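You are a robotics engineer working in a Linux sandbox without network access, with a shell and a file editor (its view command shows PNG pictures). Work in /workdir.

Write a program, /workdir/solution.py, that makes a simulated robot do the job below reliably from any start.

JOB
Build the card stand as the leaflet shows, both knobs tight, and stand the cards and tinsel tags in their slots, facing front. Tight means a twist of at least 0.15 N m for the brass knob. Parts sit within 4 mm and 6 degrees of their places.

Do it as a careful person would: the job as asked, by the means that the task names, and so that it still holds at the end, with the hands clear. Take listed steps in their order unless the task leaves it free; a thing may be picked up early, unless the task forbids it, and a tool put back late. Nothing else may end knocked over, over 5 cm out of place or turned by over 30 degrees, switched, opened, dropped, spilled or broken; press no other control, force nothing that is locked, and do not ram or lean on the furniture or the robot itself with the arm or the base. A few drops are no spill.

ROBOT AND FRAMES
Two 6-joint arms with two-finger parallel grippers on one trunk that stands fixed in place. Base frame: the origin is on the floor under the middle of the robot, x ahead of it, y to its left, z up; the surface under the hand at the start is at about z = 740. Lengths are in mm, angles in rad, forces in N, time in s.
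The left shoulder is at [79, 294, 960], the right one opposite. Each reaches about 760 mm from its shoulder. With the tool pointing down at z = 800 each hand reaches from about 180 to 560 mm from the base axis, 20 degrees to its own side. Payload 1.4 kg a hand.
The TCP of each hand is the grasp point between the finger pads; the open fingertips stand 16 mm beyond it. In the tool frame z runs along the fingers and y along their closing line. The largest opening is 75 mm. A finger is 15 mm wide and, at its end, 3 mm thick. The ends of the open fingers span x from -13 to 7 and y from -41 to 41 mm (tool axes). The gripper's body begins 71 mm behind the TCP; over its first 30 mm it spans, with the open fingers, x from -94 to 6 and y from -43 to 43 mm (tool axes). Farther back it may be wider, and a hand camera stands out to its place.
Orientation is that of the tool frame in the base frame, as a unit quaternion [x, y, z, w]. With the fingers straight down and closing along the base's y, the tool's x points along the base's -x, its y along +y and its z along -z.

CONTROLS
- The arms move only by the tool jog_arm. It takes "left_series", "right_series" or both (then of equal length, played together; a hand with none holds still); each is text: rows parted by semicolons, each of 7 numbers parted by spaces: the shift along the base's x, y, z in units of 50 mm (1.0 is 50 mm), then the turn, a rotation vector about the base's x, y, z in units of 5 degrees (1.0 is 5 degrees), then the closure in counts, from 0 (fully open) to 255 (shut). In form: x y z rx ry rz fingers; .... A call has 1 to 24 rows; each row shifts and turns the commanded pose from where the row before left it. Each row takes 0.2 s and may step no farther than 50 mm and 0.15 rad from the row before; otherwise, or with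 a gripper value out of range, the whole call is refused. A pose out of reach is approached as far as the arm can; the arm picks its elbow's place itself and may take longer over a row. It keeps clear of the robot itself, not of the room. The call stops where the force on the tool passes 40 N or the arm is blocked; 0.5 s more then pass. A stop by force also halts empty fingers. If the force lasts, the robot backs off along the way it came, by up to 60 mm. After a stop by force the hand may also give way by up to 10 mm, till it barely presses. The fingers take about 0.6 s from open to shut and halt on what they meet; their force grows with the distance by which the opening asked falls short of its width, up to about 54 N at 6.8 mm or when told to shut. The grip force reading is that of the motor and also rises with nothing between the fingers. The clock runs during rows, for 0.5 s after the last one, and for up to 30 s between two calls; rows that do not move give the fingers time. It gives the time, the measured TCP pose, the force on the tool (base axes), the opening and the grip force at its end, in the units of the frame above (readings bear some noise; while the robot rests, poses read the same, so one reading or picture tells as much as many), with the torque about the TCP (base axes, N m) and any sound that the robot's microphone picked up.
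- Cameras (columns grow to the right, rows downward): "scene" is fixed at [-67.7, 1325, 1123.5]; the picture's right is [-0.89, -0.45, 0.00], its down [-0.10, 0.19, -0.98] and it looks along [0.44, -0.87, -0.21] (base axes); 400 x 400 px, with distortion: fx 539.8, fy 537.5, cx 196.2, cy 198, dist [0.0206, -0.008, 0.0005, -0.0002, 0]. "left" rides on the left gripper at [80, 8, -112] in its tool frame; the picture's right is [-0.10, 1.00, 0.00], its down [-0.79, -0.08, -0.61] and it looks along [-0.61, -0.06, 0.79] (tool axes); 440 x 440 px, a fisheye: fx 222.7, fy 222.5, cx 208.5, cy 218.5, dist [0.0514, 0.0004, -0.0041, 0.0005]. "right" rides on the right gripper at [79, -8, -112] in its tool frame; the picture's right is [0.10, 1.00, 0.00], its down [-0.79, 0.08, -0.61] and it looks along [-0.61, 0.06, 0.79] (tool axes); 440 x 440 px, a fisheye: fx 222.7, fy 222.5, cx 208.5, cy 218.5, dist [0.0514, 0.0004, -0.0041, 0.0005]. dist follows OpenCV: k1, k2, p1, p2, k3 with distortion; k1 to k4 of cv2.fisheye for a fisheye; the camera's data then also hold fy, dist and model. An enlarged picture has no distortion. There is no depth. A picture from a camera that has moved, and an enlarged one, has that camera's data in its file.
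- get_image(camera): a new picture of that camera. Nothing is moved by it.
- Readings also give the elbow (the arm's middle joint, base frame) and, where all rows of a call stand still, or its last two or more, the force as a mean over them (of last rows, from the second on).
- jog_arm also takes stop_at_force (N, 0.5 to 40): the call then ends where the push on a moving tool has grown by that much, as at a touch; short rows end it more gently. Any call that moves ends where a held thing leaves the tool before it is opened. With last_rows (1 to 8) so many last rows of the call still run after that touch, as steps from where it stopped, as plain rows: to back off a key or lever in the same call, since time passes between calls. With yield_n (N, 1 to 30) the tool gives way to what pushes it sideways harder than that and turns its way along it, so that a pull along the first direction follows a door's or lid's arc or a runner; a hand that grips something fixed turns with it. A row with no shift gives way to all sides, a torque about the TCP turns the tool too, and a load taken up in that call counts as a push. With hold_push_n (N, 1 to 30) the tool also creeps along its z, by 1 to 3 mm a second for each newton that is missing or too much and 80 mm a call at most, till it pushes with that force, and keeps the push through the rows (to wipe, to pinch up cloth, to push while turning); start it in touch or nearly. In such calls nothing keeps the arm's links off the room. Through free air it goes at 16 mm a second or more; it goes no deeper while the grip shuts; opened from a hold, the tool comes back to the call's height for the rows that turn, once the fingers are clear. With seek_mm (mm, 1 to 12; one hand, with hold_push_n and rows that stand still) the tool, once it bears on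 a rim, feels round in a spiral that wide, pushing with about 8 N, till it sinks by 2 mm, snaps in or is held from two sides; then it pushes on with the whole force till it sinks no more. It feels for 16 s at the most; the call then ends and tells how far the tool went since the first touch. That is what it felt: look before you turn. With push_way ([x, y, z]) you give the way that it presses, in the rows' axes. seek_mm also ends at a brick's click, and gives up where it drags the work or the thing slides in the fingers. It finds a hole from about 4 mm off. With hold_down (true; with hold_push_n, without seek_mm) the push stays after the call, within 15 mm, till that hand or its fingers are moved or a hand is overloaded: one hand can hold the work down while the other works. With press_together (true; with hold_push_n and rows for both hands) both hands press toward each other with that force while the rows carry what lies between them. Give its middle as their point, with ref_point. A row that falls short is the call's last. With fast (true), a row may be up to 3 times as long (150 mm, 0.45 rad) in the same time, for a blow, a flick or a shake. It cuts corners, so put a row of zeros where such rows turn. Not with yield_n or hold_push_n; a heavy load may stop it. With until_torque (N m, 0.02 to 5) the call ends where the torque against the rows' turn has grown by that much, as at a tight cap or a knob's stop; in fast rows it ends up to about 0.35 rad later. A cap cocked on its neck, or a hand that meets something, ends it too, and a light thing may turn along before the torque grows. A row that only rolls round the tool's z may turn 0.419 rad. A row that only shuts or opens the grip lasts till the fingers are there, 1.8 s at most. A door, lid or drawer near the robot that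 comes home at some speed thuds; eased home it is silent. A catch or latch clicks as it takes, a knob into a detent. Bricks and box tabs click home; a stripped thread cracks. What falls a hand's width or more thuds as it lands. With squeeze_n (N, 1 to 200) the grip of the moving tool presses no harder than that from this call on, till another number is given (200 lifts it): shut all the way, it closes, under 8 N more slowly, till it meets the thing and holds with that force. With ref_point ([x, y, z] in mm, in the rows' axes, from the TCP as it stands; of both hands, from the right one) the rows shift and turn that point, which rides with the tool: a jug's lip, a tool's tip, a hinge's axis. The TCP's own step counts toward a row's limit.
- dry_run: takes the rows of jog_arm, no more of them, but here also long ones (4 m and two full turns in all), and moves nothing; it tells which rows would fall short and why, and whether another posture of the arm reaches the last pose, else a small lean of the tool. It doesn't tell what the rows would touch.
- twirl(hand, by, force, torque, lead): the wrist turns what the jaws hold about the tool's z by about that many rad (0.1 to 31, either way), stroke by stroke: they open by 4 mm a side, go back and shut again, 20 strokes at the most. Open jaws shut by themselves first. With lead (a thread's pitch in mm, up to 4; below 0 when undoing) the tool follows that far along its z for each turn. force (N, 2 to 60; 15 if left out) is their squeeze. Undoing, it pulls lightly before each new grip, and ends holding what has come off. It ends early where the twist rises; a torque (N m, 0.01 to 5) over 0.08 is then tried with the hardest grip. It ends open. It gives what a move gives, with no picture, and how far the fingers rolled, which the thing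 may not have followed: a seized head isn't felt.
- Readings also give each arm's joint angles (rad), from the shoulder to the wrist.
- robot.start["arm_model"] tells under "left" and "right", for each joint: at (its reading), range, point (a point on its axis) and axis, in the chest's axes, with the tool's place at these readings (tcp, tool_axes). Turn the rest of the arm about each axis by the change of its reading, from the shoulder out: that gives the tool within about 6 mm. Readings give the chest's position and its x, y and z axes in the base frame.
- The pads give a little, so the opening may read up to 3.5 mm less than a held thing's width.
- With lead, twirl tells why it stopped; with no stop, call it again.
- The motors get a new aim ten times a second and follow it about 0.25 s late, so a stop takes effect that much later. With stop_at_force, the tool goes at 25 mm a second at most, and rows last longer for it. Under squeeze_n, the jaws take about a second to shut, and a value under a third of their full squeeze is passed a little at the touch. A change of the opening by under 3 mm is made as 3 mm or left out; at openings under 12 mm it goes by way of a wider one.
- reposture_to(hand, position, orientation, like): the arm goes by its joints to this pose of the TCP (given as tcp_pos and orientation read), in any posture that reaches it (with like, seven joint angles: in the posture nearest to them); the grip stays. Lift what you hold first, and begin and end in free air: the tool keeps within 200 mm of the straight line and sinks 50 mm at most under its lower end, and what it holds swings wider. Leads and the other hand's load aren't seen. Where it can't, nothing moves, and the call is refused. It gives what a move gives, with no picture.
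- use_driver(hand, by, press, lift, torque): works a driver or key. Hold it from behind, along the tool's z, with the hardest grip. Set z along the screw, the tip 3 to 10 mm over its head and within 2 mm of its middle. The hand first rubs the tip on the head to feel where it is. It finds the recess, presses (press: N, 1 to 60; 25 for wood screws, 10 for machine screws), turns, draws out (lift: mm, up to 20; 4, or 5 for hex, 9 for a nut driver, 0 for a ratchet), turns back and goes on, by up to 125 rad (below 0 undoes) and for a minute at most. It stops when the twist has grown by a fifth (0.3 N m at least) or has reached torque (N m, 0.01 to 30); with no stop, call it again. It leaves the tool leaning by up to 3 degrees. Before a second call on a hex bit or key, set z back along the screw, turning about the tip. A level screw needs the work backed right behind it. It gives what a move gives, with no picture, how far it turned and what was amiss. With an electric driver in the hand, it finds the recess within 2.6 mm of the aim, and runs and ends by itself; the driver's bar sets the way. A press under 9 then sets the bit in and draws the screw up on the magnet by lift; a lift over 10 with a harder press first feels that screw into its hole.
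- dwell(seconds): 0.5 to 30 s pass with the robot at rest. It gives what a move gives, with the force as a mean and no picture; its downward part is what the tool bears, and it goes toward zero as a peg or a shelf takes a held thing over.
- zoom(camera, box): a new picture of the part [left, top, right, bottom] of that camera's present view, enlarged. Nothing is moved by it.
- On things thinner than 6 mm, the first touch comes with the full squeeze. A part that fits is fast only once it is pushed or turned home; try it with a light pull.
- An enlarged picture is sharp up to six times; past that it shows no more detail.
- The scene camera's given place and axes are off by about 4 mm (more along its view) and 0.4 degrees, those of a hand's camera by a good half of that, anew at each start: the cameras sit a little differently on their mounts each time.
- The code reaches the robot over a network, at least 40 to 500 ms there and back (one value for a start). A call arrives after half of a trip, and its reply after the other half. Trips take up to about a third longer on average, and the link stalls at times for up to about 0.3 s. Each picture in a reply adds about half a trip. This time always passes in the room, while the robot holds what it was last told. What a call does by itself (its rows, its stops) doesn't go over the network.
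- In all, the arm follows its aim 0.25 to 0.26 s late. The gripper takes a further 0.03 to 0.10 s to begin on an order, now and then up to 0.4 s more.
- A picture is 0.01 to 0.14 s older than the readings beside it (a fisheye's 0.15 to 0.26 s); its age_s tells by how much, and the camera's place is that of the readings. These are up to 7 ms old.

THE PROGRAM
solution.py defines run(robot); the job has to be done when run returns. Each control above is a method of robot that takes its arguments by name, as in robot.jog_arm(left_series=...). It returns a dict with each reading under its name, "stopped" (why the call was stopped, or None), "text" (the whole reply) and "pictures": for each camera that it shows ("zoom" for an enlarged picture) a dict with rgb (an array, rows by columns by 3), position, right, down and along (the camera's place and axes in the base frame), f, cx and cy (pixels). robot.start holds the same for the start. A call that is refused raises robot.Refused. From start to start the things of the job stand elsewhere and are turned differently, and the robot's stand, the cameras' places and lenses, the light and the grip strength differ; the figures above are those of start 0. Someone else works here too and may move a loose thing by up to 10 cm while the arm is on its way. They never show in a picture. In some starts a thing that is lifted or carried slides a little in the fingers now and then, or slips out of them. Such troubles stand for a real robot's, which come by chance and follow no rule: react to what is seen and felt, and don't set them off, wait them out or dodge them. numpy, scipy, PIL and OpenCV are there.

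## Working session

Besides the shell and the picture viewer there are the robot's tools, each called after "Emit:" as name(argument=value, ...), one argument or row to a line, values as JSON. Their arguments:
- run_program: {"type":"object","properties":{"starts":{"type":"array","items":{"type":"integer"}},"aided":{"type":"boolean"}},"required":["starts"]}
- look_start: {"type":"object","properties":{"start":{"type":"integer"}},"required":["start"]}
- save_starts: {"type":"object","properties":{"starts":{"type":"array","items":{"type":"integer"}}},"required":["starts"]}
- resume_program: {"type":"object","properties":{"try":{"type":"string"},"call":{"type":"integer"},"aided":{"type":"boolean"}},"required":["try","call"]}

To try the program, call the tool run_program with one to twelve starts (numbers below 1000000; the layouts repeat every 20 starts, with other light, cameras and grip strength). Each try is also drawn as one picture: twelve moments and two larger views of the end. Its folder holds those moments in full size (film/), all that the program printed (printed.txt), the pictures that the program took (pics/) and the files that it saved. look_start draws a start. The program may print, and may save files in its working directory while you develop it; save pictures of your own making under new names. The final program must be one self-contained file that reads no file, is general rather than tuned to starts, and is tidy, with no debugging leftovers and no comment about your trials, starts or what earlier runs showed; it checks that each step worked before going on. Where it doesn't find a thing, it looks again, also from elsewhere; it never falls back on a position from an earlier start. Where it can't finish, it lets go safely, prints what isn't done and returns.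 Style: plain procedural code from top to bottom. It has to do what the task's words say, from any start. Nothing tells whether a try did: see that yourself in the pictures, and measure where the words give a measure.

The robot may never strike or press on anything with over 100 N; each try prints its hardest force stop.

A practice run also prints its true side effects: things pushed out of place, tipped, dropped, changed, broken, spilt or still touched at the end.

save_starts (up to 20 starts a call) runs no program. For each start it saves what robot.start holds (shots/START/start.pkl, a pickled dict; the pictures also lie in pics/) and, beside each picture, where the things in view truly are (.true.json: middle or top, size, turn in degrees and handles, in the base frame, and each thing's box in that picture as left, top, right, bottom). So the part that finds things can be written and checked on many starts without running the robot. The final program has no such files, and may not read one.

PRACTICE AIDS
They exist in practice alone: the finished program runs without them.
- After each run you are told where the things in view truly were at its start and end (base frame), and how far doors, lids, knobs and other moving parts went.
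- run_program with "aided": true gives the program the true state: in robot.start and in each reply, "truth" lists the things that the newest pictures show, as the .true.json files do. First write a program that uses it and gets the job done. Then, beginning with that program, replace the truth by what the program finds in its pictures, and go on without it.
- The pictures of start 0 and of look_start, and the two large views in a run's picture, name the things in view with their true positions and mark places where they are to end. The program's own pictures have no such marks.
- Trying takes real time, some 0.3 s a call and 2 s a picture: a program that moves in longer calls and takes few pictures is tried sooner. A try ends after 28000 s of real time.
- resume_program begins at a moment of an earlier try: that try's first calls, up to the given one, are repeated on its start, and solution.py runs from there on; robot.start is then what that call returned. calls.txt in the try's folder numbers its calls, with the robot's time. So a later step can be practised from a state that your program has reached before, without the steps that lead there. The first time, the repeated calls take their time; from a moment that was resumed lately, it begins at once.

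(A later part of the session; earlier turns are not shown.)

```bash
cd /workdir/dev; sed -n 298,318p p8_job.py; cat p7_grips.py
```

```text
        step.sink += 4
        return False
    glide(hand, step, corner, poses((8, rim - 6, 1), (7, rim - 13, -0.1), 18), (1.5, 1.5), (*0.45 * way, -1.2), 40, 4)
    if end_heights(step).max() > rim - 7.5 or np.abs(end_offsets(step).mean(0)[:2]).max() > 8:
        return False
    lower(hand, step, rim - 13, -1.5, 12, (1.5, 1.5), period=4)
    return True


def thread_on(hand, step, recheck):
    """Lowers the bar over both studs. These sway too freely to be felt for."""
    rim = step.depth
    hover(hand, step, np.eye(4), shift(0, 0, rim + 3), recheck, (0.8, 0.8, 2))
    return (lower(hand, step, rim + 2, rim - 5, 8, (0, 0)) < rim - 2 and lower(hand, step, rim - 5, rim - 11, 10, (2, 2)) < rim - 8
            and lower(hand, step, rim - 11, -1.5, 14, (1.5, 1.5), period=4) < 8)


def come_over(hand, step, stay=True):
    """Brings the held part over its seat and measures both, with the other hand's camera from as many places as it takes.
    Gives a function that measures them again."""
    name, watcher, thing = step.name, other(hand), now.things[step.name]


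# ---------------------------------------------------------------- choosing grips

HANDOVER_COST, PICK_SLACKS = 7.0, (20, 14, 10)


def pad_places(kind):
    """Where the middle of the pads may lie on a part, (y, z), and what speaks against it."""
    half, top = MODELS[kind]["high"][1:]
    if kind == "post":
        return [(y, z, 0.9 * y + abs(z - 110) / 40) for y in (0, 3, 5, 7, 9) for z in (80, 110, 150)]
    if kind == "knob":
        return [(0, 14.5, 0)]
    if kind == "side":
        return [(-8, 56, 0), (-40, 94, 1), (-46, 60, 1.5), (-46, 25, 2), (40, 18, 2), (0, 18, 2)]
    if kind in BEAMS:
        return [(y, top - 12, max(abs(y) / 25, abs(y) / 5 - 16)) for y in range(-150, 151, 30)]
    if "tag" in kind:
        places = [(0, 87, 0), (0, 91, 1.5), (13, 86, 0.3), (14, 90, 1.8), (27, 78, 1.2), (27, 14, 2)]
    else:
        places = [(y, top - down, y / 35 + cost) for y in (0, half / 2, half - 14) for down, cost in ((14, 0), (8, 1.5))]
        places += [(half - 14, top * part, 2) for part in (0.7, 0.45, 0.15)]
    return places + [(-y, z, cost) for y, z, cost in places if y]


def twins(kind):
    """The turns that leave a part as it is."""
    return [turn_z(a) for a in range(0, 360, 180 if kind in BEAMS else {"post": 90, "knob": 20}.get(kind, 360))]


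def make_grip(kind, pose, width, cost=0.0, number=-1):
    """A grip: the tool's pose in the part, the width held, a cost, and how far back the fingers stand clear."""
    back = 36.0
    while gap(blocks_of([(hand_model(0), pose @ shift(0, 0, -back))]), MODELS[kind]["blocks"]) < 16:
        back += 6
    return SimpleNamespace(pose=pose, width=width, cost=cost, number=number, back=shift(0, 0, -back))


@lru_cache(maxsize=None)
def grips_of(kind):
    """The grips by a part's faces."""
    model, grips = MODELS[kind], []
    for y, z, cost in pad_places(kind):
        faces = [(shift(0, y, z), 2 * model["high"][0])]
        if kind in BEAMS:
            faces.append((shift(0, y, model["high"][2] / 2) @ turn_y(90), model["high"][2]))
        for (middle, width), angle, flip in product(faces, range(-180, 180, 15), (90, -90)):
            pose = middle @ turn_x(angle) @ turn_z(flip) @ turn_y(180) @ inv(PAD)
            hand = blocks_of([(hand_model(round(width + 4)), pose)])
            if gap(hand[:4], model["blocks"]) > 12 and gap(hand[4:], model["blocks"]) > 1:
                grips.append(make_grip(kind, pose, width, cost, len(grips)))
    return grips


def options(kind, pose, rise, grips, hands=HANDS, swings=(), askew=0, leeway=0):
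    """The ways in which an arm can reach a part at a pose, lift it, back off from it and swing it about its axis;
    cheapest first. A hand that stands askew about that axis rolls the part as it shuts."""
    found = []
    for grip, twin, hand in product(grips, twins(kind), hands):
        tool = pose @ turn_z(askew) @ twin @ grip.pose
        if tool[2, 2] > 0.2:
            continue
        poses = [tool, tool @ grip.back, shift(0, 0, rise) @ tool] + [pose @ turn_z(a) @ twin @ grip.pose for a in swings]
        margin, least = 1.0, 0.06 - 0.015 * leeway
        for T in poses:
            margin = min(margin, joints_for(hand, T)[1]) if margin > least else margin
        if margin > least:
            cost = grip.cost + 14 * max(0, 0.25 - margin) + 1.5 * (1 + tool[2, 2]) + abs(askew) / 4
            cost += now.whim * now.rng.random()
            found.append(SimpleNamespace(cost=cost, hand=hand, grip=grip, twin=twin, tool=tool, poses=poses, askew=askew,
                                         leeway=leeway, full=None))
    return sorted(found, key=lambda option: option.cost)


def full_cost(option, room, slacks):
    """An option's cost with its nearness to other things, with the jaws wider than the part by the best of some slacks."""
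    if option.full is None:
        option.full = np.inf
        for slack in slacks:
            least, opening = 10.0, option.grip.width + slack
            for T in option.poses + [option.tool @ shift(0, 0, -20)]:
                if least > 1 - option.leeway:
                    least = min(least, clearance(option.hand, joints_for(option.hand, T)[0], opening, room))
            cost = option.cost + 0.06 * ((10 - least) ** 2 + (10 - slack / 2) ** 2)
            if least > 1 - option.leeway and cost < option.full:
                option.full, option.opening = cost, opening
            if least > 8:
                break
    return option.full


def cheapest(choices, room, slacks, count):
    found = []
    for option in choices:
        if len(found) >= count:
            break
        if full_cost(option, room, slacks) < np.inf:
            found.append(option)
    return sorted(found, key=lambda option: option.full)


def present_grip(hand):
    """The grip in which a hand holds its part."""
    thing = now.things[now.arms[hand].held]
    return make_grip(thing.kind, inv(thing.pose), now.arms[hand].width)


# ---------------------------------------------------------------- passing a part from hand to hand

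def crowding(held, grip):
    """What speaks against taking a part in one grip from a hand that holds it in another."""
    holder = blocks_of([(hand_model(round(held.width + 16)), held.pose)])
    apart = min(gap(holder, blocks_of([(hand_model(round(grip.width + 20)), grip.pose @ back)])) for back in (np.eye(4), grip.back))
    return 0.25 * max(0, 20 - apart) if apart > (6 if held.number < 0 else 10) else np.inf


def meeting_place(hand, held, grip, kind):
    """Joint angles at which this hand can pass a part from one grip to the other hand's, or None."""
    taker, room, load = other(hand), fixtures(), (MODELS[kind], inv(held.pose))
    between = inv(held.pose) @ grip.pose
    starts = joints_now(hand), joints_now(taker)

    def rate(T):
        (own, own_margin), (q, margin) = joints_for(hand, T), joints_for(taker, T @ between)
        margin = min(margin, own_margin)
        if margin > 0.12:
            margin = min(margin, joints_for(taker, T @ between @ grip.back)[1], joints_for(hand, T @ held.back)[1])
        way = np.linalg.norm((own - starts[0]) * LEVERS) + np.linalg.norm((q - starts[1]) * LEVERS)
        return way / 800 + 10 * max(0, 0.45 - margin) + np.linalg.norm(T[:3, 3] - (380, -40, 1020)) / 200, margin, T, own, q

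    found = [rate(T) for T in now.meetings[hand]]
    for _ in range(300):
        toward, pitch = -SIDE[hand] * now.rng.uniform(-20, 110), now.rng.uniform(0, 110)
        found.append(rate(tool_pose(now.rng.uniform((280, -250, 900), (500, 150, 1150)), toward + now.rng.uniform(-120, 120), pitch, toward)))
    for size in (1.0, 0.5):
        found.sort(key=lambda f: f[0])
        if found[0][1] < -0.3 * size:
            return None
        found += [rate(f[2] @ step_pose(now.rng.normal(size=6) * np.repeat((50, 0.3), 3) * size)) for f in found[:25] * 6]
    searches = 0
    for _, _, T, own, q in sorted((f for f in found if f[1] > 0.12), key=lambda f: f[0])[:80]:
        mine, its = arm_links(hand, own, held.width), arm_links(taker, q, grip.width + 20)
        behind, away = joints_for(taker, T @ between @ grip.back)[0], joints_for(hand, T @ held.back)[0]
        if (min(gap(blocks_of(mine[1:]), blocks_of(its)), gap(blocks_of(mine), blocks_of(its[1:]))) > 15
                and clearance(hand, own, held.width, room, None, load) > 25 and clearance(taker, q, 50, room) > 25
                and clearance(taker, behind, 50, room) > 20):
            part, searches = [(load[0], T @ load[1])], searches + 1
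            if all(find_path(arm, park_joints(arm), (16,), start, blocks_of(links + part)) is not None
                   for arm, start, links in ((taker, behind, mine), (hand, away, its))):
                now.meetings[hand] = now.meetings[hand][-20:] + [T]
                return own
            if searches == 3:
                break
    return None


def plan_passing(kind, starts, places, best):
    """The cheapest way from one of these holds to one of these places by one or two handovers, if it costs less
    than best: (cost, the hold to start from, the other hand's grip, where they meet)."""
    def turned(grip):
        return [SimpleNamespace(**dict(vars(grip), pose=twin @ grip.pose)) for twin in twins(kind)]

    ways = [(start.full + place.full + HANDOVER_COST, start, place.grip, None)
            for start, place in product(starts, places) if start.hand != place.hand]
    ways += [(start.full + place.full + 2 * HANDOVER_COST + middle.cost + now.rng.random(), start, middle, place.grip)
             for start, place in product(starts[:6], places[:8]) if start.hand == place.hand for middle in grips_of(kind)]
    tried = 0
    for cost, start, first, last in sorted(ways, key=lambda way: way[0]):
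        if cost >= best[0] - 0.5 or tried > (60 if best[0] == np.inf else 12):
            break
        for grip, after in product(turned(first), turned(last) if last else [None]):
            total = cost + crowding(start.grip, grip)
            if after and total < best[0]:
                total += crowding(grip, after)
            if total < best[0] - 0.5:
                tried += 1
                meeting = meeting_place(start.hand, start.grip, grip, kind)
                if meeting is not None and (not after or meeting_place(other(start.hand), grip, after, kind) is not None):
                    best = total, start, grip, meeting
    return best


def choose_pick(name, places):
    """The best way to pick a part up, with a view to placing it in one of these ways, or else to laying it down elsewhere."""
    kind, room, best = now.things[name].kind, fixtures([name]), (np.inf, None)
    for askews in [(0,), (-12, 12, -22, 22)][:1 + (kind == "post")]:
        picks = sorted((pick for a in askews for pick in options(kind, pose_of(name), 35, grips_of(kind), askew=a)), key=lambda p: p.cost)
        by_grip = {}
        for place in places:
            by_grip.setdefault((place.hand, place.grip.number), []).append(place)
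        pairs = [(pick, place) for pick in picks for place in by_grip.get((pick.hand, pick.grip.number), [])]
        for pick, place in sorted(pairs, key=lambda pair: pair[0].cost + pair[1].cost):
            if pick.cost + place.cost >= best[0]:
                break
            if full_cost(place, room, [12]) < np.inf:
                best = min(best, (full_cost(pick, room, PICK_SLACKS) + place.full, pick), key=lambda b: b[0])
        if picks and places and kind != "knob" and best[0] > picks[0].cost + places[0].cost + HANDOVER_COST:
            best = plan_passing(kind, cheapest(picks, room, PICK_SLACKS, 120), cheapest(places, room, [12], 40), best)
        if best[0] < np.inf:
            return best[1]
    spare = [] if is_card(name) else cheapest(picks, room, PICK_SLACKS, 20)
    if not spare:
        raise Trouble("no grip on the " + name)
    return spare[0]


def choose_handover(hand, step, places):
    """How the hand can place the part that it holds, or else the other hand's grip on it and where they meet."""
    kind, room, held = now.things[step.name].kind, fixtures(), present_grip(hand)
    here = cheapest(places_for(step, [held], [hand], leeway=4), room, [12], 20)
    best = (here[0].full - 4 if here else np.inf, None, None, None)
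    if kind != "knob":
        best = plan_passing(kind, [SimpleNamespace(hand=hand, grip=held, full=0.0)], cheapest(places, room, [12], 40), best)
    return (here[0], None, None) if here and not best[1] else (None, *best[2:])


# ---------------------------------------------------------------- the places in the stand

SIDE_FOOT, POST_FOOT, SLOT_DEPTH = 8.0, 26.0, 13.5


def make_step(name, supports, depth):
    """A part, the poses of its seat on what carries it, and how deep it goes in. While the seat is felt for,
    the aim lies a little aside of it, and sinks if the part passes over it without a touch."""
    return SimpleNamespace(name=name, supports=supports, depth=depth, aside=np.eye(4), sink=0, push=np.zeros(3), hand=None)


def leaflet_steps():
    steps = [make_step("side %d" % k, [("base", shift(-18.3, y, SIDE_FOOT) @ turn_z(90))], 22 - SIDE_FOOT)
             for k, y in enumerate((118, -118))]
    for name, y, top in (("red rail", 40, 40), ("green rail", 0, 78), ("blue rail", -40, 116)):
        steps.append(make_step(name, [("side %d" % k, shift(0, y, top - 14) @ turn_z(-90)) for k in range(2)], 14))
    steps += [make_step("post %d" % k, [("base", shift(65, y, POST_FOOT))], 56 - POST_FOOT) for k, y in enumerate((148, -148))]
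    steps.append(make_step("bar", [("post %d" % k, shift(0, 0, 170)) for k in range(2)], 28))
    steps += [make_step("knob %d" % k, [("bar", shift(0, y, 20))], 8) for k, y in enumerate((148, -148))]
    steps.append(make_step("winter card", [("bar", shift(0, 0, 20 - SLOT_DEPTH))], SLOT_DEPTH))
    tags = {kind: [name for name, thing in now.things.items() if thing.kind == kind] for kind in ("green tag", "white tag")}
    rows = [("blue rail", ["navy card", "yellow card"], (75, -75), 2), ("green rail", tags["green tag"], (79, 0, -79), 1),
            ("red rail", tags["white tag"], (118.5, 39.5, -39.5, -118.5), 0)]
    for rail, names, places, lean in rows:
        # Leaning forward within the slot's play keeps the hand off the cards behind.
        steps += [make_step(name, [(rail, shift(0, y, 26 - SLOT_DEPTH) @ turn_y(-lean))], SLOT_DEPTH) for name, y in zip(names, places)]
    return steps


def seat_of(step):
    """Where a part belongs. A beam lies along the line between its two supports."""
    poses = [pose_of(name) @ T @ shift(0, 0, -step.sink) for name, T in step.supports]
    if len(poses) == 1:
        return poses[0]
    along = unit((poses[0] - poses[1])[:3, 3] * (1, 1, 0))
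    return frame(np.array([np.cross(along, (0, 0, 1)), along, (0, 0, 1)]).T, (poses[0] + poses[1])[:3, 3] / 2)


def carrier_of(step):
    return step.supports[0][0] if len(step.supports) == 1 else "base"


def places_for(step, grips, hands=HANDS, leeway=0):
    kind = now.things[step.name].kind
    if kind == "knob":
        return options(kind, seat_of(step) @ shift(0, 0, 5), step.depth + 18, grips, hands, (-35, -70), leeway=leeway)
    return options(kind, seat_of(step), step.depth + 23, grips, hands, leeway=leeway)


def relabel(name, turn):
    """Turns a part's axes by a turn that leaves the part as it is."""
    thing, slope = now.things[name], adjoint(inv(turn))
    thing.pose = thing.pose @ turn
    now.cov[thing.at] = slope @ now.cov[thing.at]
    now.cov[:, thing.at] = now.cov[:, thing.at] @ slope.T


def off_seat(step):
    return pose_step(inv(seat_of(step)) @ pose_of(step.name))
```

```bash
cd /workdir/dev; cat p4_world.py p9_run.py
```

```text
# ---------------------------------------------------------------- what is known of the world
# One Kalman filter holds the errors of both arms and the pose of each thing and camera on its parent.

now = SimpleNamespace()
PAD = shift(0, 0, 8)        # the middle of the pads, in the tool
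ARM_SPREAD = np.concatenate([DEG * np.array([0.8, 0.6, 0.6, 2, 2, 2]),               # joint offsets
                             DEG * np.array([0.01, 0.06, 0.06, 0.3, 0.3, 0.3]),      # give for each N m
                             [5, 5, 5], [0.3 * DEG] * 3, [2, 2, 2],                  # shoulder, forearm
                             [0.6] * 3, [0.15 * DEG] * 3])                           # the rest; changes with posture


def add_state(cov):
    n = len(now.cov)
    now.cov = block_diag(now.cov, cov)
    return slice(n, len(now.cov))


def add_thing(name, kind, parent, pose, cov):
    now.things[name] = SimpleNamespace(kind=kind, parent=parent, pose=pose, at=add_state(cov), done=False)


def read_pose(hand):
    return frame(Rotation.from_quat(now.reply[hand + "_orientation"]).as_matrix(), now.reply[hand + "_tcp_pos"])


def read_joints(hand):
    return np.array(now.reply[hand + "_joint angles"])[[0, 1, 3, 4, 5, 6]]


def begin(robot):
    now.robot, now.reply, now.cov, now.things, now.arms = robot, robot.start, np.zeros((0, 0)), {}, {}
    now.rng, now.furniture = np.random.default_rng(0), [(TABLE, np.eye(4)), (TRUNK, np.eye(4))]
    now.meetings, now.whim, now.steps = {hand: [] for hand in HANDS}, 0.0, {}
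    now.lenses = {camera: prepare(picture) for camera, picture in robot.start["pictures"].items()}
    now.gains = {camera: np.ones(3) for camera in now.lenses}
    for hand in HANDS:
        now.arms[hand] = SimpleNamespace(error=np.zeros(len(ARM_SPREAD)), at=add_state(np.diag(ARM_SPREAD ** 2)),
                                         aim=read_pose(hand), sag=np.zeros(6), going=np.zeros(6), opening=75.0, held=None)
        mount = inv(read_pose(hand)) @ now.lenses[hand]["pose"]
        add_thing(hand + " camera", None, hand, mount, spread(1.5, 0.25))
    add_thing("scene camera", None, None, now.lenses["scene"]["pose"], spread(5, 0.5))


def arm_truth(hand, q):
    """Where the tool truly is at these readings, and its step for each of the arm's errors."""
    error = now.arms[hand].error
    T, points, axes = arm_chain(hand, q)
    middles = [points[0], (points[1] + points[2]) / 2, (points[2] + points[3]) / 2, (points[3] + points[4]) / 2,
               points[4], apply(T, (-44, 0, -115))]
    mass = np.array([0, 1.4, 1.0, 0.45, 0.4, 0.7])
    torque = np.array([np.cross(mass[j:] @ (middles[j:] - points[j]), (0, 0, -0.00981)) @ axes[j] for j in range(6)])
    q = q + error[:6] + error[6:12] * torque
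    T, J = arm_pose(hand, q), arm_jacobian(hand, q)
    forearm = turn_z(-SIDE[hand] * q[0] / DEG) @ turn_y((q[1] + q[2]) / DEG)
    slope = np.hstack([J, J * torque, adjoint(inv(T) @ shift(*points[0])), adjoint(inv(T) @ forearm)[:, :3], np.eye(6)])
    return T @ step_pose(slope[:, 12:] @ error[12:]), slope


def locate(name):
    """The pose of a thing or hand, and its step for each entry of the filter's state."""
    slope = np.zeros((6, len(now.cov)))
    if name is None:
        return np.eye(4), slope
    if name in HANDS:
        q = read_joints(name)
        T, slope[:, now.arms[name].at] = arm_truth(name, q)
        return T @ inv(arm_pose(name, q)) @ read_pose(name), slope
    thing = now.things[name]
    T, slope = locate(thing.parent)
    slope = adjoint(inv(thing.pose)) @ slope
    slope[:, thing.at] = np.eye(6)
    return T @ thing.pose, slope


def pose_of(name):
    return locate(name)[0]


def relation(name, other):
    """The pose of a thing as seen from another, with its slope and covariance."""
    (T, slope), (origin, origin_slope) = locate(name), locate(other)
    T = inv(origin) @ T
    slope = slope - adjoint(inv(T)) @ origin_slope
    return T, slope, slope @ now.cov @ slope.T


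def correct(slope, step, information):
    """Takes in a measured step; information is the inverse of its covariance and may be singular."""
    gain = now.cov @ slope.T @ np.linalg.solve(np.eye(6) + information @ slope @ now.cov @ slope.T, information)
    change = gain @ step
    now.cov -= gain @ slope @ now.cov
    now.cov = (now.cov + now.cov.T) / 2
    for arm in now.arms.values():
        arm.error += change[arm.at]
    for thing in now.things.values():
        thing.pose = thing.pose @ step_pose(change[thing.at])


def loosen(name, cov):
    """The thing may have moved by this much along and about its own axes."""
    at = now.things[name].at
    now.cov[at, at] += cov


def play_of(name):
    """How a thing may move unnoticed: in the fingers, on the table, or in its slot."""
    thing = now.things[name]
    if thing.parent in HANDS:
        turn = adjoint(inv(thing.pose) @ PAD)
        return turn @ spread((2, 0.05, 2), (0.05, 4, 0.05)) @ turn.T
    if thing.parent is None:
        turn = adjoint(inv(frame(thing.pose[:3, :3])))
        return turn @ spread((4, 4, 0.1 if thing.kind == "base" else 4), (0.02, 0.02, 1.2) if thing.kind == "base" else 1.5) @ turn.T
    return spread((1, 2, 3), (2, 2.5, 1))


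def attach(name, parent):
    """The thing rides on another parent from now on."""
    thing = now.things[name]
    thing.pose, slope, _ = relation(name, parent)
    thing.parent = parent
    now.cov[thing.at] = slope @ now.cov
    now.cov[:, thing.at] = now.cov @ slope.T


def put(name, parent, pose, cov):
    """Forgets where the thing was."""
    thing = now.things[name]
    thing.parent, thing.pose = parent, pose
    now.cov[thing.at] = now.cov[:, thing.at] = 0
    now.cov[thing.at, thing.at] = cov


def arm_moved(hand, turned):
    """The part of the arm's error that no model explains drifts as the joints turn."""
    arm = now.arms[hand]
    keep, rest = np.exp(-turned / 0.5), slice(arm.at.stop - 6, arm.at.stop)
    arm.error[-6:] *= keep
    now.cov[rest] *= keep
    now.cov[:, rest] *= keep
    now.cov[rest, rest] += np.diag(ARM_SPREAD[-6:] ** 2) * (1 - keep ** 2) + spread(0.25, 0.05) * (turned > 0)


def doubt_arms(part):
    """Gives back this part of the first doubt about the arms, in case that a wrong fit has misled the filter."""
    for arm in now.arms.values():
        now.cov[arm.at, arm.at] += part * np.diag(ARM_SPREAD ** 2)


def doubt_posture(hand, name, cov):
    """The arm may err so much in its present posture that a thing seems to have moved by this."""
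    rest, turn = slice(now.arms[hand].at.stop - 6, now.arms[hand].at.stop), adjoint(relation(name, hand)[0])
    now.cov[rest, rest] += turn @ cov @ turn.T


def riders(name):
    """The thing and all that rides on it."""
    return [name] + [n for child, thing in now.things.items() if thing.parent == name and thing.kind for n in riders(child)]


def arm_links(hand, q, opening):
    """The arm's models and their poses at true joint angles."""
    T, points, _ = arm_chain(hand, q)
    mount, plane = shift(*now.arms[hand].error[12:15]), turn_z(-SIDE[hand] * q[0] / DEG)
    links = [(hand_model(round(opening)), mount @ T)]
    for model, j in ((WRIST, 3), (FOREARM_LINK, 2), (UPPER_LINK, 1)):
        links.append((model, mount @ shift(*points[j]) @ plane @ turn_y(q[1:j + 1].sum() / DEG)))
    return links


def joints_for(hand, T):
    """True joint angles for a true pose of the tool, and the room that their readings leave to the limits."""
    error = now.arms[hand].error
    q, room = arm_joints(hand, shift(*-error[12:15]) @ T)
    return q, min(room + 0.02, np.min(q - error[:6] - JOINT_LOW), np.min(JOINT_HIGH - q + error[:6]))


def joints_now(hand):
    return joints_for(hand, pose_of(hand))[0]


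def world_scene():
    """The names of all things, and the models and poses of these, the table, the trunk and the arms."""
    names = [name for name, thing in now.things.items() if thing.kind]
    scene = [(MODELS[now.things[name].kind], pose_of(name)) for name in names] + now.furniture[:2]
    for hand in HANDS:
        scene += arm_links(hand, joints_now(hand), now.reply[hand + "_width"])
    return names, scene


# ---------------------------------------------------------------- the job

def build(undone):
    """Follows the leaflet, striking each step off the list when it has worked."""
    survey()
    sort_tags()
    steps = leaflet_steps()
    frame_steps, card_steps = steps[:10], steps[10:]
    now.steps = {step.name: step for step in steps}
    undone[:] = now.steps
    stops = stops_for_base()
    for step in frame_steps:
        if step.name == "bar":                           # the posts have gone in close behind the rails
            undone += [rail.name for rail in steps[2:5] if not try_to(confirm, rail.name, rail)]
        if not (try_to(do_first_step, step.name, step, stops) if step is steps[0] else try_to(do_step, step.name, step)):
            return
        undone.remove(step.name)
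    home = pose_of("rack")
    try_to(slide_rack, "rack", shift(min(0, 235 - home[0, 3]), 0, 0) @ home)
    for step in card_steps:
        if not try_to(do_step, step.name, step):
            break
        undone.remove(step.name)
    else:
        undone += [step.name for step in card_steps if not try_to(confirm, step.name, step)]
    clear_hands()
    if not try_to(slide_rack, "rack", home, 9):         # lifted, since its front may hang over the table's edge
        undone.append("putting the rack back")


def clear_hands():
    for hand in HANDS:
        if now.arms[hand].held:
            try_to(set_down, now.arms[hand].held, hand)


def run(robot):
    begin(robot)
    lay_out()
    undone = ["the whole stand"]
    try:
        build(undone)
    except Exception as trouble:
        print(trouble)
    clear_hands()
    for hand in HANDS:
        try_to(park, "base", hand)
    print("Not done: " + ", ".join(undone) if undone else "The stand is built and all cards and tags are in.")
```

```bash
cd /workdir/dev; cat p6_look.py
```

```text
# ---------------------------------------------------------------- looking

def zoom_box(lens, points, border=12):
    """The square of a camera's view that just holds these points, if it is worth enlarging."""
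    size = lens["image"].shape[0]
    uv = np.clip(project(lens, points), 0, size)
    side = int(max(np.ptp(uv, axis=0).max() + 2 * border, 80))
    left, top = (int(v) for v in np.clip((uv.min(0) + uv.max(0) - side) / 2, 0, size - side))
    return [left, top, left + side, top + side] if side < 245 else None


def take_picture(camera, points=None, border=12):
    """A picture from a camera, enlarged so that it just shows these points of the room."""
    part = points is not None and zoom_box(now.lenses[camera], apply(inv(pose_of(camera + " camera")), points), border)
    if part:
        return prepare(now.robot.zoom(camera=camera, box=part)["pictures"]["zoom"], now.gains[camera])
    return prepare(now.robot.get_image(camera=camera)["pictures"][camera], now.gains[camera])


def balance(camera, pic):
    """Sets the camera's gains by the colour of the table. Gives the picture anew."""
    eye = pose_of(camera + " camera")
    points = apply(inv(eye), now.rng.uniform((200, -500, TABLE_Z), (700, 600, TABLE_Z), (1500, 3)))
    uv = project(pic, points)
    bare = in_picture(pic, uv) & (cast(view_from(eye)[1], unit(points), eye[2, :3])[0] > np.linalg.norm(points, axis=1) - 1)
    now.gains[camera] = now.gains[camera] * WOOD / np.median(sample(pic, uv[None])[0][bare], axis=0)
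    return prepare(pic, now.gains[camera])


def corners_of(*names):
    return np.vstack([blocks_of([placed(name)])[:, 6:, :3].reshape(-1, 3) for name in names])


def view_from(camera_pose):
    """The names of the things, the scene in a camera's axes, and where up is."""
    names, scene = world_scene()
    return names, [(model, inv(camera_pose) @ T) for model, T in scene], camera_pose[2, :3]


def is_card(name):
    return now.things[name].kind.endswith(("card", "tag"))


def fit_thing(camera, pic, name, whole=False, extra=0.0):
    """Fits a thing (whole: with all that rides on it; the bar always with its posts) to a picture, without taking the result in."""
    names, scene, up = view_from(pose_of(camera + " camera"))
    group = [names.index(n) for n in riders(name) if whole or n == name or name == "bar" and now.things[n].kind == "post"]
    _, slope, cov = relation(name, camera + " camera")
    step, information, matched, weight = fit_model([pic], scene, group, up, cov + extra)
    index = group[0]
    scene[index] = scene[index][0], scene[index][1] @ step_pose(step)
    expected, seen = seen_colours(pic, scene, index, up)
    colour = colour_match(seen, expected).mean() if len(seen) > 8 else 0.5
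    return SimpleNamespace(name=name, slope=slope, cov=cov + extra, step=step, pose=pose_of(name) @ step_pose(step),
                           information=information, matched=matched, weight=weight, colour=colour, whole=whole and len(group) > 1,
                           merit=weight * (matched - 0.5) * colour,
                           good=matched > 0.45 and weight > 2 and colour > (0.1 if is_card(name) else 0.2))


def tempered(information, name, whole=False):
    """What is left of a fit's information when the errors of the models are allowed for.
    Pictures tell little of how a slim thing is turned about its own axis."""
    floor = spread(1.0, 0.4) if whole else spread(0.15, (0.08, 0.08, 30 if now.things[name].kind in ("post", "knob") else 0.08))
    return np.linalg.solve(2 * np.eye(6) + information @ floor, information)


def take_in(fit):
    prior, raw = fit.cov + spread(0.02, 0.01), fit.information + spread(1e-4, 1e-2)
    correct(fit.slope, fit.step + np.linalg.solve(raw, np.linalg.solve(prior, fit.step)), tempered(raw, fit.name, fit.whole))


def best_guess(camera, pic, name, guesses, beat=0.0, axis=None):
    """Fits a thing from each of these (parent, pose, covariance), and keeps the best fit if it is good enough,
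    and if the picture shows where the thing lies along this axis."""
    thing = now.things[name]
    best = beat, None, thing.parent, thing.pose, now.cov.copy()
    room = fixtures(riders(name), now.furniture[:1])
    for guess in guesses:
        put(name, *guess)
        fit = fit_thing(camera, pic, name, whole=True)
        own_share = guess[2] @ np.linalg.solve(fit.cov, fit.step)
        inside = gap(blocks_of([(MODELS[thing.kind], pose_of(name) @ step_pose(own_share))]), room) < -9
        shown = axis is None or np.linalg.solve(np.eye(6) + fit.cov @ fit.information, fit.cov)[axis, axis] < fit.cov[axis, axis] / 3
        if fit.good and fit.merit > best[0] and shown and not inside:
            best = fit.merit, fit, thing.parent, thing.pose, now.cov.copy()
    _, fit, thing.parent, thing.pose, now.cov = best
    if fit:
        now.cov[thing.at, thing.at] *= 3
        take_in(fit)
    return fit


def measure(camera, pic, name, whole=False):
    """Corrects what is known of a thing from a picture, allowing for more play if it fits badly. Gives the fit."""
    thing, fit = now.things[name], fit_thing(camera, pic, name, whole)
    if fit.matched < 0.66 and fit.weight > 5:
        for scale in (2, 12) if thing.parent in HANDS else (2,):
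            extra = scale * play_of(name)
            moved = fit_thing(camera, pic, name, whole, extra)
            if moved.good and moved.matched > max(fit.matched + 0.12, 0.72 * fit.good):
                loosen(name, extra)
                if name == "base" and riders(name)[1:]:
                    doubt_posture(camera, name, 3 * extra)
                fit = moved
                break
    long = thing.kind in BEAMS and holder_of(name) != "base" or thing.kind == "post" and thing.parent in HANDS
    if long and fit.weight > 6 and thing.parent != camera:
        # Long edges fit wherever along them the model lies, and the holding hand does not see the ends.
        slides = [(0, y, 0) for y in range(15, 91, 15)] if thing.kind in BEAMS else [(0, 0, z) for z in (4, 8)]
        doubt = spread((1, 8, 3), 1.5) if thing.kind in BEAMS else spread((1.5, 1.5, 2.5), 1.5)
        along = [(thing.parent, thing.pose @ shift(*np.multiply(way, s)), doubt) for way in slides for s in (-1, 1)]
        slid = best_guess(camera, pic, name, along, max(fit.merit, 0) + 1 + 0.04 * fit.weight, np.argmax(slides[0]))
        if slid:
            say("   slid", name)
            return slid
    if fit.good:
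        take_in(fit)
    return fit


def ends_of(name):
    """The two points of a part's foot that have to meet its seat."""
    kind = now.things[name].kind
    half = min(MODELS[kind]["high"][1], 148 if kind == "bar" else 118)
    return np.array([(0, -half, 0), (0, half, 0)])


def doubt_about(names, information=0.0):
    """How unsure (mm) the ends of the first thing are against the others, or else in the room, given this further
    information on the steps of the things and of a camera."""
    poses, slopes = zip(*map(locate, names))
    cov = block_diag(np.vstack(slopes) @ now.cov @ np.vstack(slopes).T, spread(3, 0.5))
    cov = np.linalg.solve(np.eye(len(cov)) + np.dot(cov, information), cov)
    variances = []
    for end in ends_of(names[0]):
        point, slope = poses[0] @ shift(*end), np.zeros((3, len(cov)))
        slope[:, :6] = adjoint(shift(*-end))[:3]
        if len(names) > 1:
            k = 1 + np.argmin([np.linalg.norm((T - point)[:2, 3]) for T in poses[1:]])
            slope[:, 6 * k:6 * k + 6] = -adjoint(inv(point) @ poses[k])[:3]
        variances.append(np.diag(slope @ cov @ slope.T) @ (1, 0.7, 0.3))
    return np.sqrt(np.mean(variances))


def choose_view(hand, names, points, stay, busy, lowest):
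    """Joint angles at which the hand's camera, showing these points, tells most about the first thing's place among the others.
    It keeps away from the poses (busy) that the other hand is about to take, and looks down by at least so many degrees."""
    room, start = fixtures(), joints_now(hand)
    rival = np.concatenate([arm_blocks(other(hand))] + [blocks_of(arm_links(other(hand), joints_for(other(hand), T)[0], 44)) for T in busy])
    middle, mount, lens = points.mean(0), now.things[hand + " camera"].pose, now.lenses[hand]
    size, opening = np.linalg.norm(points - middle, axis=1).max(), now.arms[hand].opening
    candidates = [(0.0, start)] if stay and clearance(hand, start, opening, room, rival) > 20 else []
    for k in range(4000):
        azimuth, elevation, distance = now.rng.uniform((-115, lowest, 190), (115, 70, 270 + min(k / 6, 280)))
        pose = shift(*middle) @ turn_z(azimuth) @ turn_y(elevation) @ shift(-distance - 0.4 * size, 0, 0)
        pose = pose @ turn_y(90) @ turn_z(90) @ turn_x(-now.rng.uniform(12, 28)) @ turn_y(now.rng.uniform(-15, 15))
        q, margin = joints_for(hand, pose @ inv(mount))
        if margin > 0.1 and clearance(hand, q, opening, room, rival) > 30:
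            candidates.append((0.4 + np.linalg.norm((q - start) * LEVERS) / 1500, q))
            if len(candidates) == 24:
                break
    all_names, scene = world_scene()
    own = len(all_names) + 2 + 4 * HANDS.index(hand)
    best = np.inf, start
    for cost, q in candidates:
        scene[own:own + 4] = arm_links(hand, q, opening)
        camera = scene[own][1] @ mount
        view, seen = [(model, inv(camera) @ T) for model, T in scene], apply(inv(camera), points)
        part = np.array(zoom_box(lens, seen) or (0, 0, 440, 440))
        zoom, information = max(1, 330 / (part[2] - part[0])), np.zeros((6 * len(names) + 6,) * 2)
        for k, index in enumerate(map(all_names.index, names)):
            found = edge_points(lens, view, [index], camera[2, :3])
            if found:
                shown = np.all((found["uv"] > part[:2]) & (found["uv"] < part[2:]), axis=1)
                J = found["J"][shown] * zoom * np.sqrt(found["share"][shown, None])
                slope = np.hstack([np.eye(6, 6 * len(names), 6 * k), -adjoint(inv(view[index][1]))])
                information += slope.T @ tempered(J.T @ J, names[k]) @ slope
        cost += 30 * np.mean(~in_picture(lens, project(lens, seen), 10)) + 7 * np.log(doubt_about(names, information) + 0.2)
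        best = min(best, (cost, q), key=lambda b: b[0])
    return best[1]


def go_and_view(hand, names, points, stay=True, busy=(), lowest=5):
    """Takes the hand's camera to a good view, without disturbing the other arm."""
    for _ in range(3):
        view = choose_view(hand, names, points, stay, busy, lowest)
        if np.abs(view - joints_now(hand)).max() < 0.01:
            return
        path = find_path(hand, view, (28, 16))
        if path is not None:
            return follow(hand, path[1:])


# ---------------------------------------------------------------- finding things

def ways_to_lie(kind):
    """The poses in which a thing may rest over the table's origin."""
    if kind in HOLDERS:
        return [np.eye(4)]
    rests = []
    for turn in (0, 90, -90, 180) if kind in BEAMS else (0, 90) if kind == "knob" else (90, -90):
        corners = apply(turn_y(turn), MODELS[kind]["blocks"][:, 6:, :3].reshape(-1, 3))
        middle = (corners.min(0) + corners.max(0)) / 2
        rests.append(shift(-middle[0], -middle[1], -corners[:, 2].min()) @ turn_y(turn))
    return rests


def search(camera, pic, name, middle, reach, headings=np.arange(0, 360, 3), raised=0.0):
    """Looks for a thing anywhere within reach of a point; raised is how far over the table it may lie."""
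    kind, eye = now.things[name].kind, pose_of(camera + " camera")
    group = [(MODELS[now.things[n].kind], inv(pose_of(name)) @ pose_of(n)) for n in riders(name)]
    seen_from = eye[:3, 3] - (*middle, TABLE_Z) if np.ptp(headings) < 90 else np.array([0, 0, 3000.0])
    rests, beam, found = [shift(0, 0, raised / 2) @ rest for rest in ways_to_lie(kind)], kind in BEAMS, []
    for rest in rests[:1] if beam else rests:
        pattern = template([(model, rest @ T) for model, T in group], seen_from)
        turns = headings[headings < 180] if beam else headings[::120 if rest[2, 2] > 0.9 else 10] if kind == "knob" else headings
        for score, T in search_plane(pic, eye, pattern, middle, reach, turns, 6):
            found += [(score, T, each) for each in (rests if beam else [rest])]
    found.sort(key=lambda guess: -guess[0])
    doubt = spread((15, 15, 0.3 + raised / 2), (0.05 + raised / 6, 0.05 + raised / 6, 3))
    guesses = [(score, (None, T @ rest, adjoint(inv(rest)) @ doubt @ adjoint(inv(rest)).T)) for score, T, rest in found[:12]]
    first = [guess for score, guess in guesses if score > 0.9 * found[0][0]]
    others = [guess for score, guess in guesses[len(first):] if score > 0.6 * found[0][0]]
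    here = fit_thing(camera, pic, name, whole=True)
    beat = here.good * here.merit * (1.3 if now.things[name].parent else 0.99)
    return best_guess(camera, pic, name, first, beat) or best_guess(camera, pic, name, others, beat) or here.good and measure(
        camera, pic, name, whole=True)


def holder_of(name):
    """The thing on the table, or the hand, that carries this one; or else itself."""
    parent = None if name in HANDS else now.things[name].parent
    return name if parent is None else holder_of(parent)


def refind(name):
    """Looks for a thing where it was and around there, from several places."""
    holder, middle = holder_of(name), corners_of(name).mean(0)
    for attempt in range(4):
        free = [hand for hand in HANDS if not now.arms[hand].held]
        hand = sorted(free, key=lambda hand: -SIDE[hand] * middle[1])[attempt // 2 % len(free)]
        points = np.vstack([corners_of(name) + (x * 45 * attempt, y * 45 * attempt, 0) for x in (-1, 1) for y in (-1, 1)])
        loosen(holder, play_of(holder))
        if attempt:
            park(other(hand))
        go_and_view(hand, [name], points, attempt == 0, lowest=42 if attempt % 2 else 5)
        pic = take_picture(hand, points, 40)
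        if holder != "base":
            measure(hand, pic, "base", whole=True)
        if holder in HOLDERS:
            place = pose_of(holder)
            fit = measure(hand, pic, holder, whole=True)
            if not fit.good or fit.matched < 0.66:
                fit = search(hand, pic, holder, place[:2, 3], 130, heading(place) + np.arange(-30, 31, 3))
            if name != holder:
                fit = measure(hand, pic, name)
            if fit and fit.good and fit.matched > 0.62 - 0.06 * attempt:
                return
            if attempt == 0 or name == holder:
                continue
        if search(hand, pic, name, middle[:2], 130 + 50 * attempt, raised=18):
            return
    raise Trouble("cannot find the " + name)


def lay_out():
    """Enters all things, still out of sight, with the places that they have in their holders."""
    for k, kind in enumerate(["base", "rack", "post tray", "red rail", "green rail", "blue rail", "bar"]):
        add_thing(kind, kind, None, shift(3000 + 500 * k, 0, 0), spread(1, 1))
    in_slot = spread((0.6, 0.7, 0.3), (0.2, 2.0, 0.5))
    for k in range(2):
        add_thing("side %d" % k, "side", "rack", shift(80 * k, 0, 6), in_slot)
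        add_thing("post %d" % k, "post", "post tray", shift(44 * k - 22, 99, 13) @ turn_x(90), spread((1, 0.5, 2), (0.3, 0.5, 1)))
        add_thing("knob %d" % k, "knob", "post tray", shift(22 - 44 * k, -136, 8), spread((1, 1, 0.5), (1, 1, 0.1)))
    for k in range(7):
        add_thing("tag %d" % k, "white tag", "rack", shift(43 * k - 17.5, 123, 6) @ turn_y(-1), in_slot)
    for kind, x, y in (("navy card", 175, 0), ("yellow card", 230, 0), ("winter card", 292, 43)):
        add_thing(kind, kind, "rack", shift(x, y, 6), in_slot)


def survey():
    """Finds the base, the holders and the loose beams, from further places as long as one is missing."""
    tilts = np.arange(-30, 31, 3)
    wanted = {"base": ((500, 30), 180, tilts, 0), "rack": ((310, -340), 170, tilts, 0), "post tray": ((300, 80), 190, tilts, 0)}
    wanted.update({name: ((450, 300), 380, np.arange(0, 180, 3), 18) for name in BEAMS})
    views = [("left", (335, 130, 995), -15, 18, ["base"]), ("left", (380, 420, 995), 10, 15, BEAMS),
             ("right", (300, -330, 995), 0, 20, ["rack"]), ("right", (335, -130, 995), 20, 18, ["base", "post tray"]),
             ("left", (300, 180, 985), -30, 8, wanted), ("right", (400, -200, 985), 10, 25, wanted),
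             ("left", (450, 330, 985), 20, 25, wanted), ("right", (260, -300, 975), -10, 8, wanted),
             ("left", (420, 100, 985), -20, 25, wanted), ("left", (300, 480, 975), 30, 10, wanted)]
    found, balanced = [], []
    for k, (hand, place, yaw, pitch, names) in enumerate(views):
        if k > 3 and len(found) == len(wanted):
            break
        travel(hand, joints_for(hand, tool_pose(place, yaw, pitch, yaw))[0])
        pic = take_picture(hand)
        if hand not in balanced:
            pic = balance(hand, pic)
            balanced.append(hand)
        for name in found:
            if name not in BEAMS:
                measure(hand, pic, name, whole=True)
        found += [name for name in names if name not in found and search(hand, pic, name, *wanted[name])]
    if len(found) < len(wanted):
        raise Trouble("cannot find the " + ", ".join(name for name in wanted if name not in found))
    now.table_front = min(corners_of("rack", "post tray")[:, 0])
    now.furniture += [(LEAFLET, shift(*pose_of("base")[:3, 3])), (TUB, pose_of("rack"))]


def sort_tags():
    """Tells the three green tags from the four white ones by the share of green in their faces."""
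    tags, shares, neither = ["tag %d" % k for k in range(7)], {}, 0.1
    for name in tags[3:] + tags * 2:
        if name in shares:
            continue
        go_and_view("right", [name], corners_of(*tags[tags.index(name):][:4]), False)
        pic = take_picture("right")
        measure("right", pic, "rack", whole=True)
        names, scene, up = view_from(pose_of("right camera"))
        for tag in tags:
            expected, seen = seen_colours(pic, scene, names.index(tag), up, 1000)
            face = seen[expected[:, 2] > 0.6 * expected[:, 0]] + 10
            if len(face) > 120 and unit(inv(scene[names.index(tag)][1])[:3, 3])[0] < -0.3:
                shares[tag] = max(shares.get(tag, 0), np.mean(face[:, 1] > 1.6 * face[:, 0]))
        values = np.array([shares.get(tag, neither) for tag in tags])
        say("   greenness", 10 * values)
        if np.sum(values > neither) == 3 or np.sum(values < neither) == 4:
            break
    for k in np.argsort(values)[-3:]:
        now.things[tags[k]].kind = "green tag"
```

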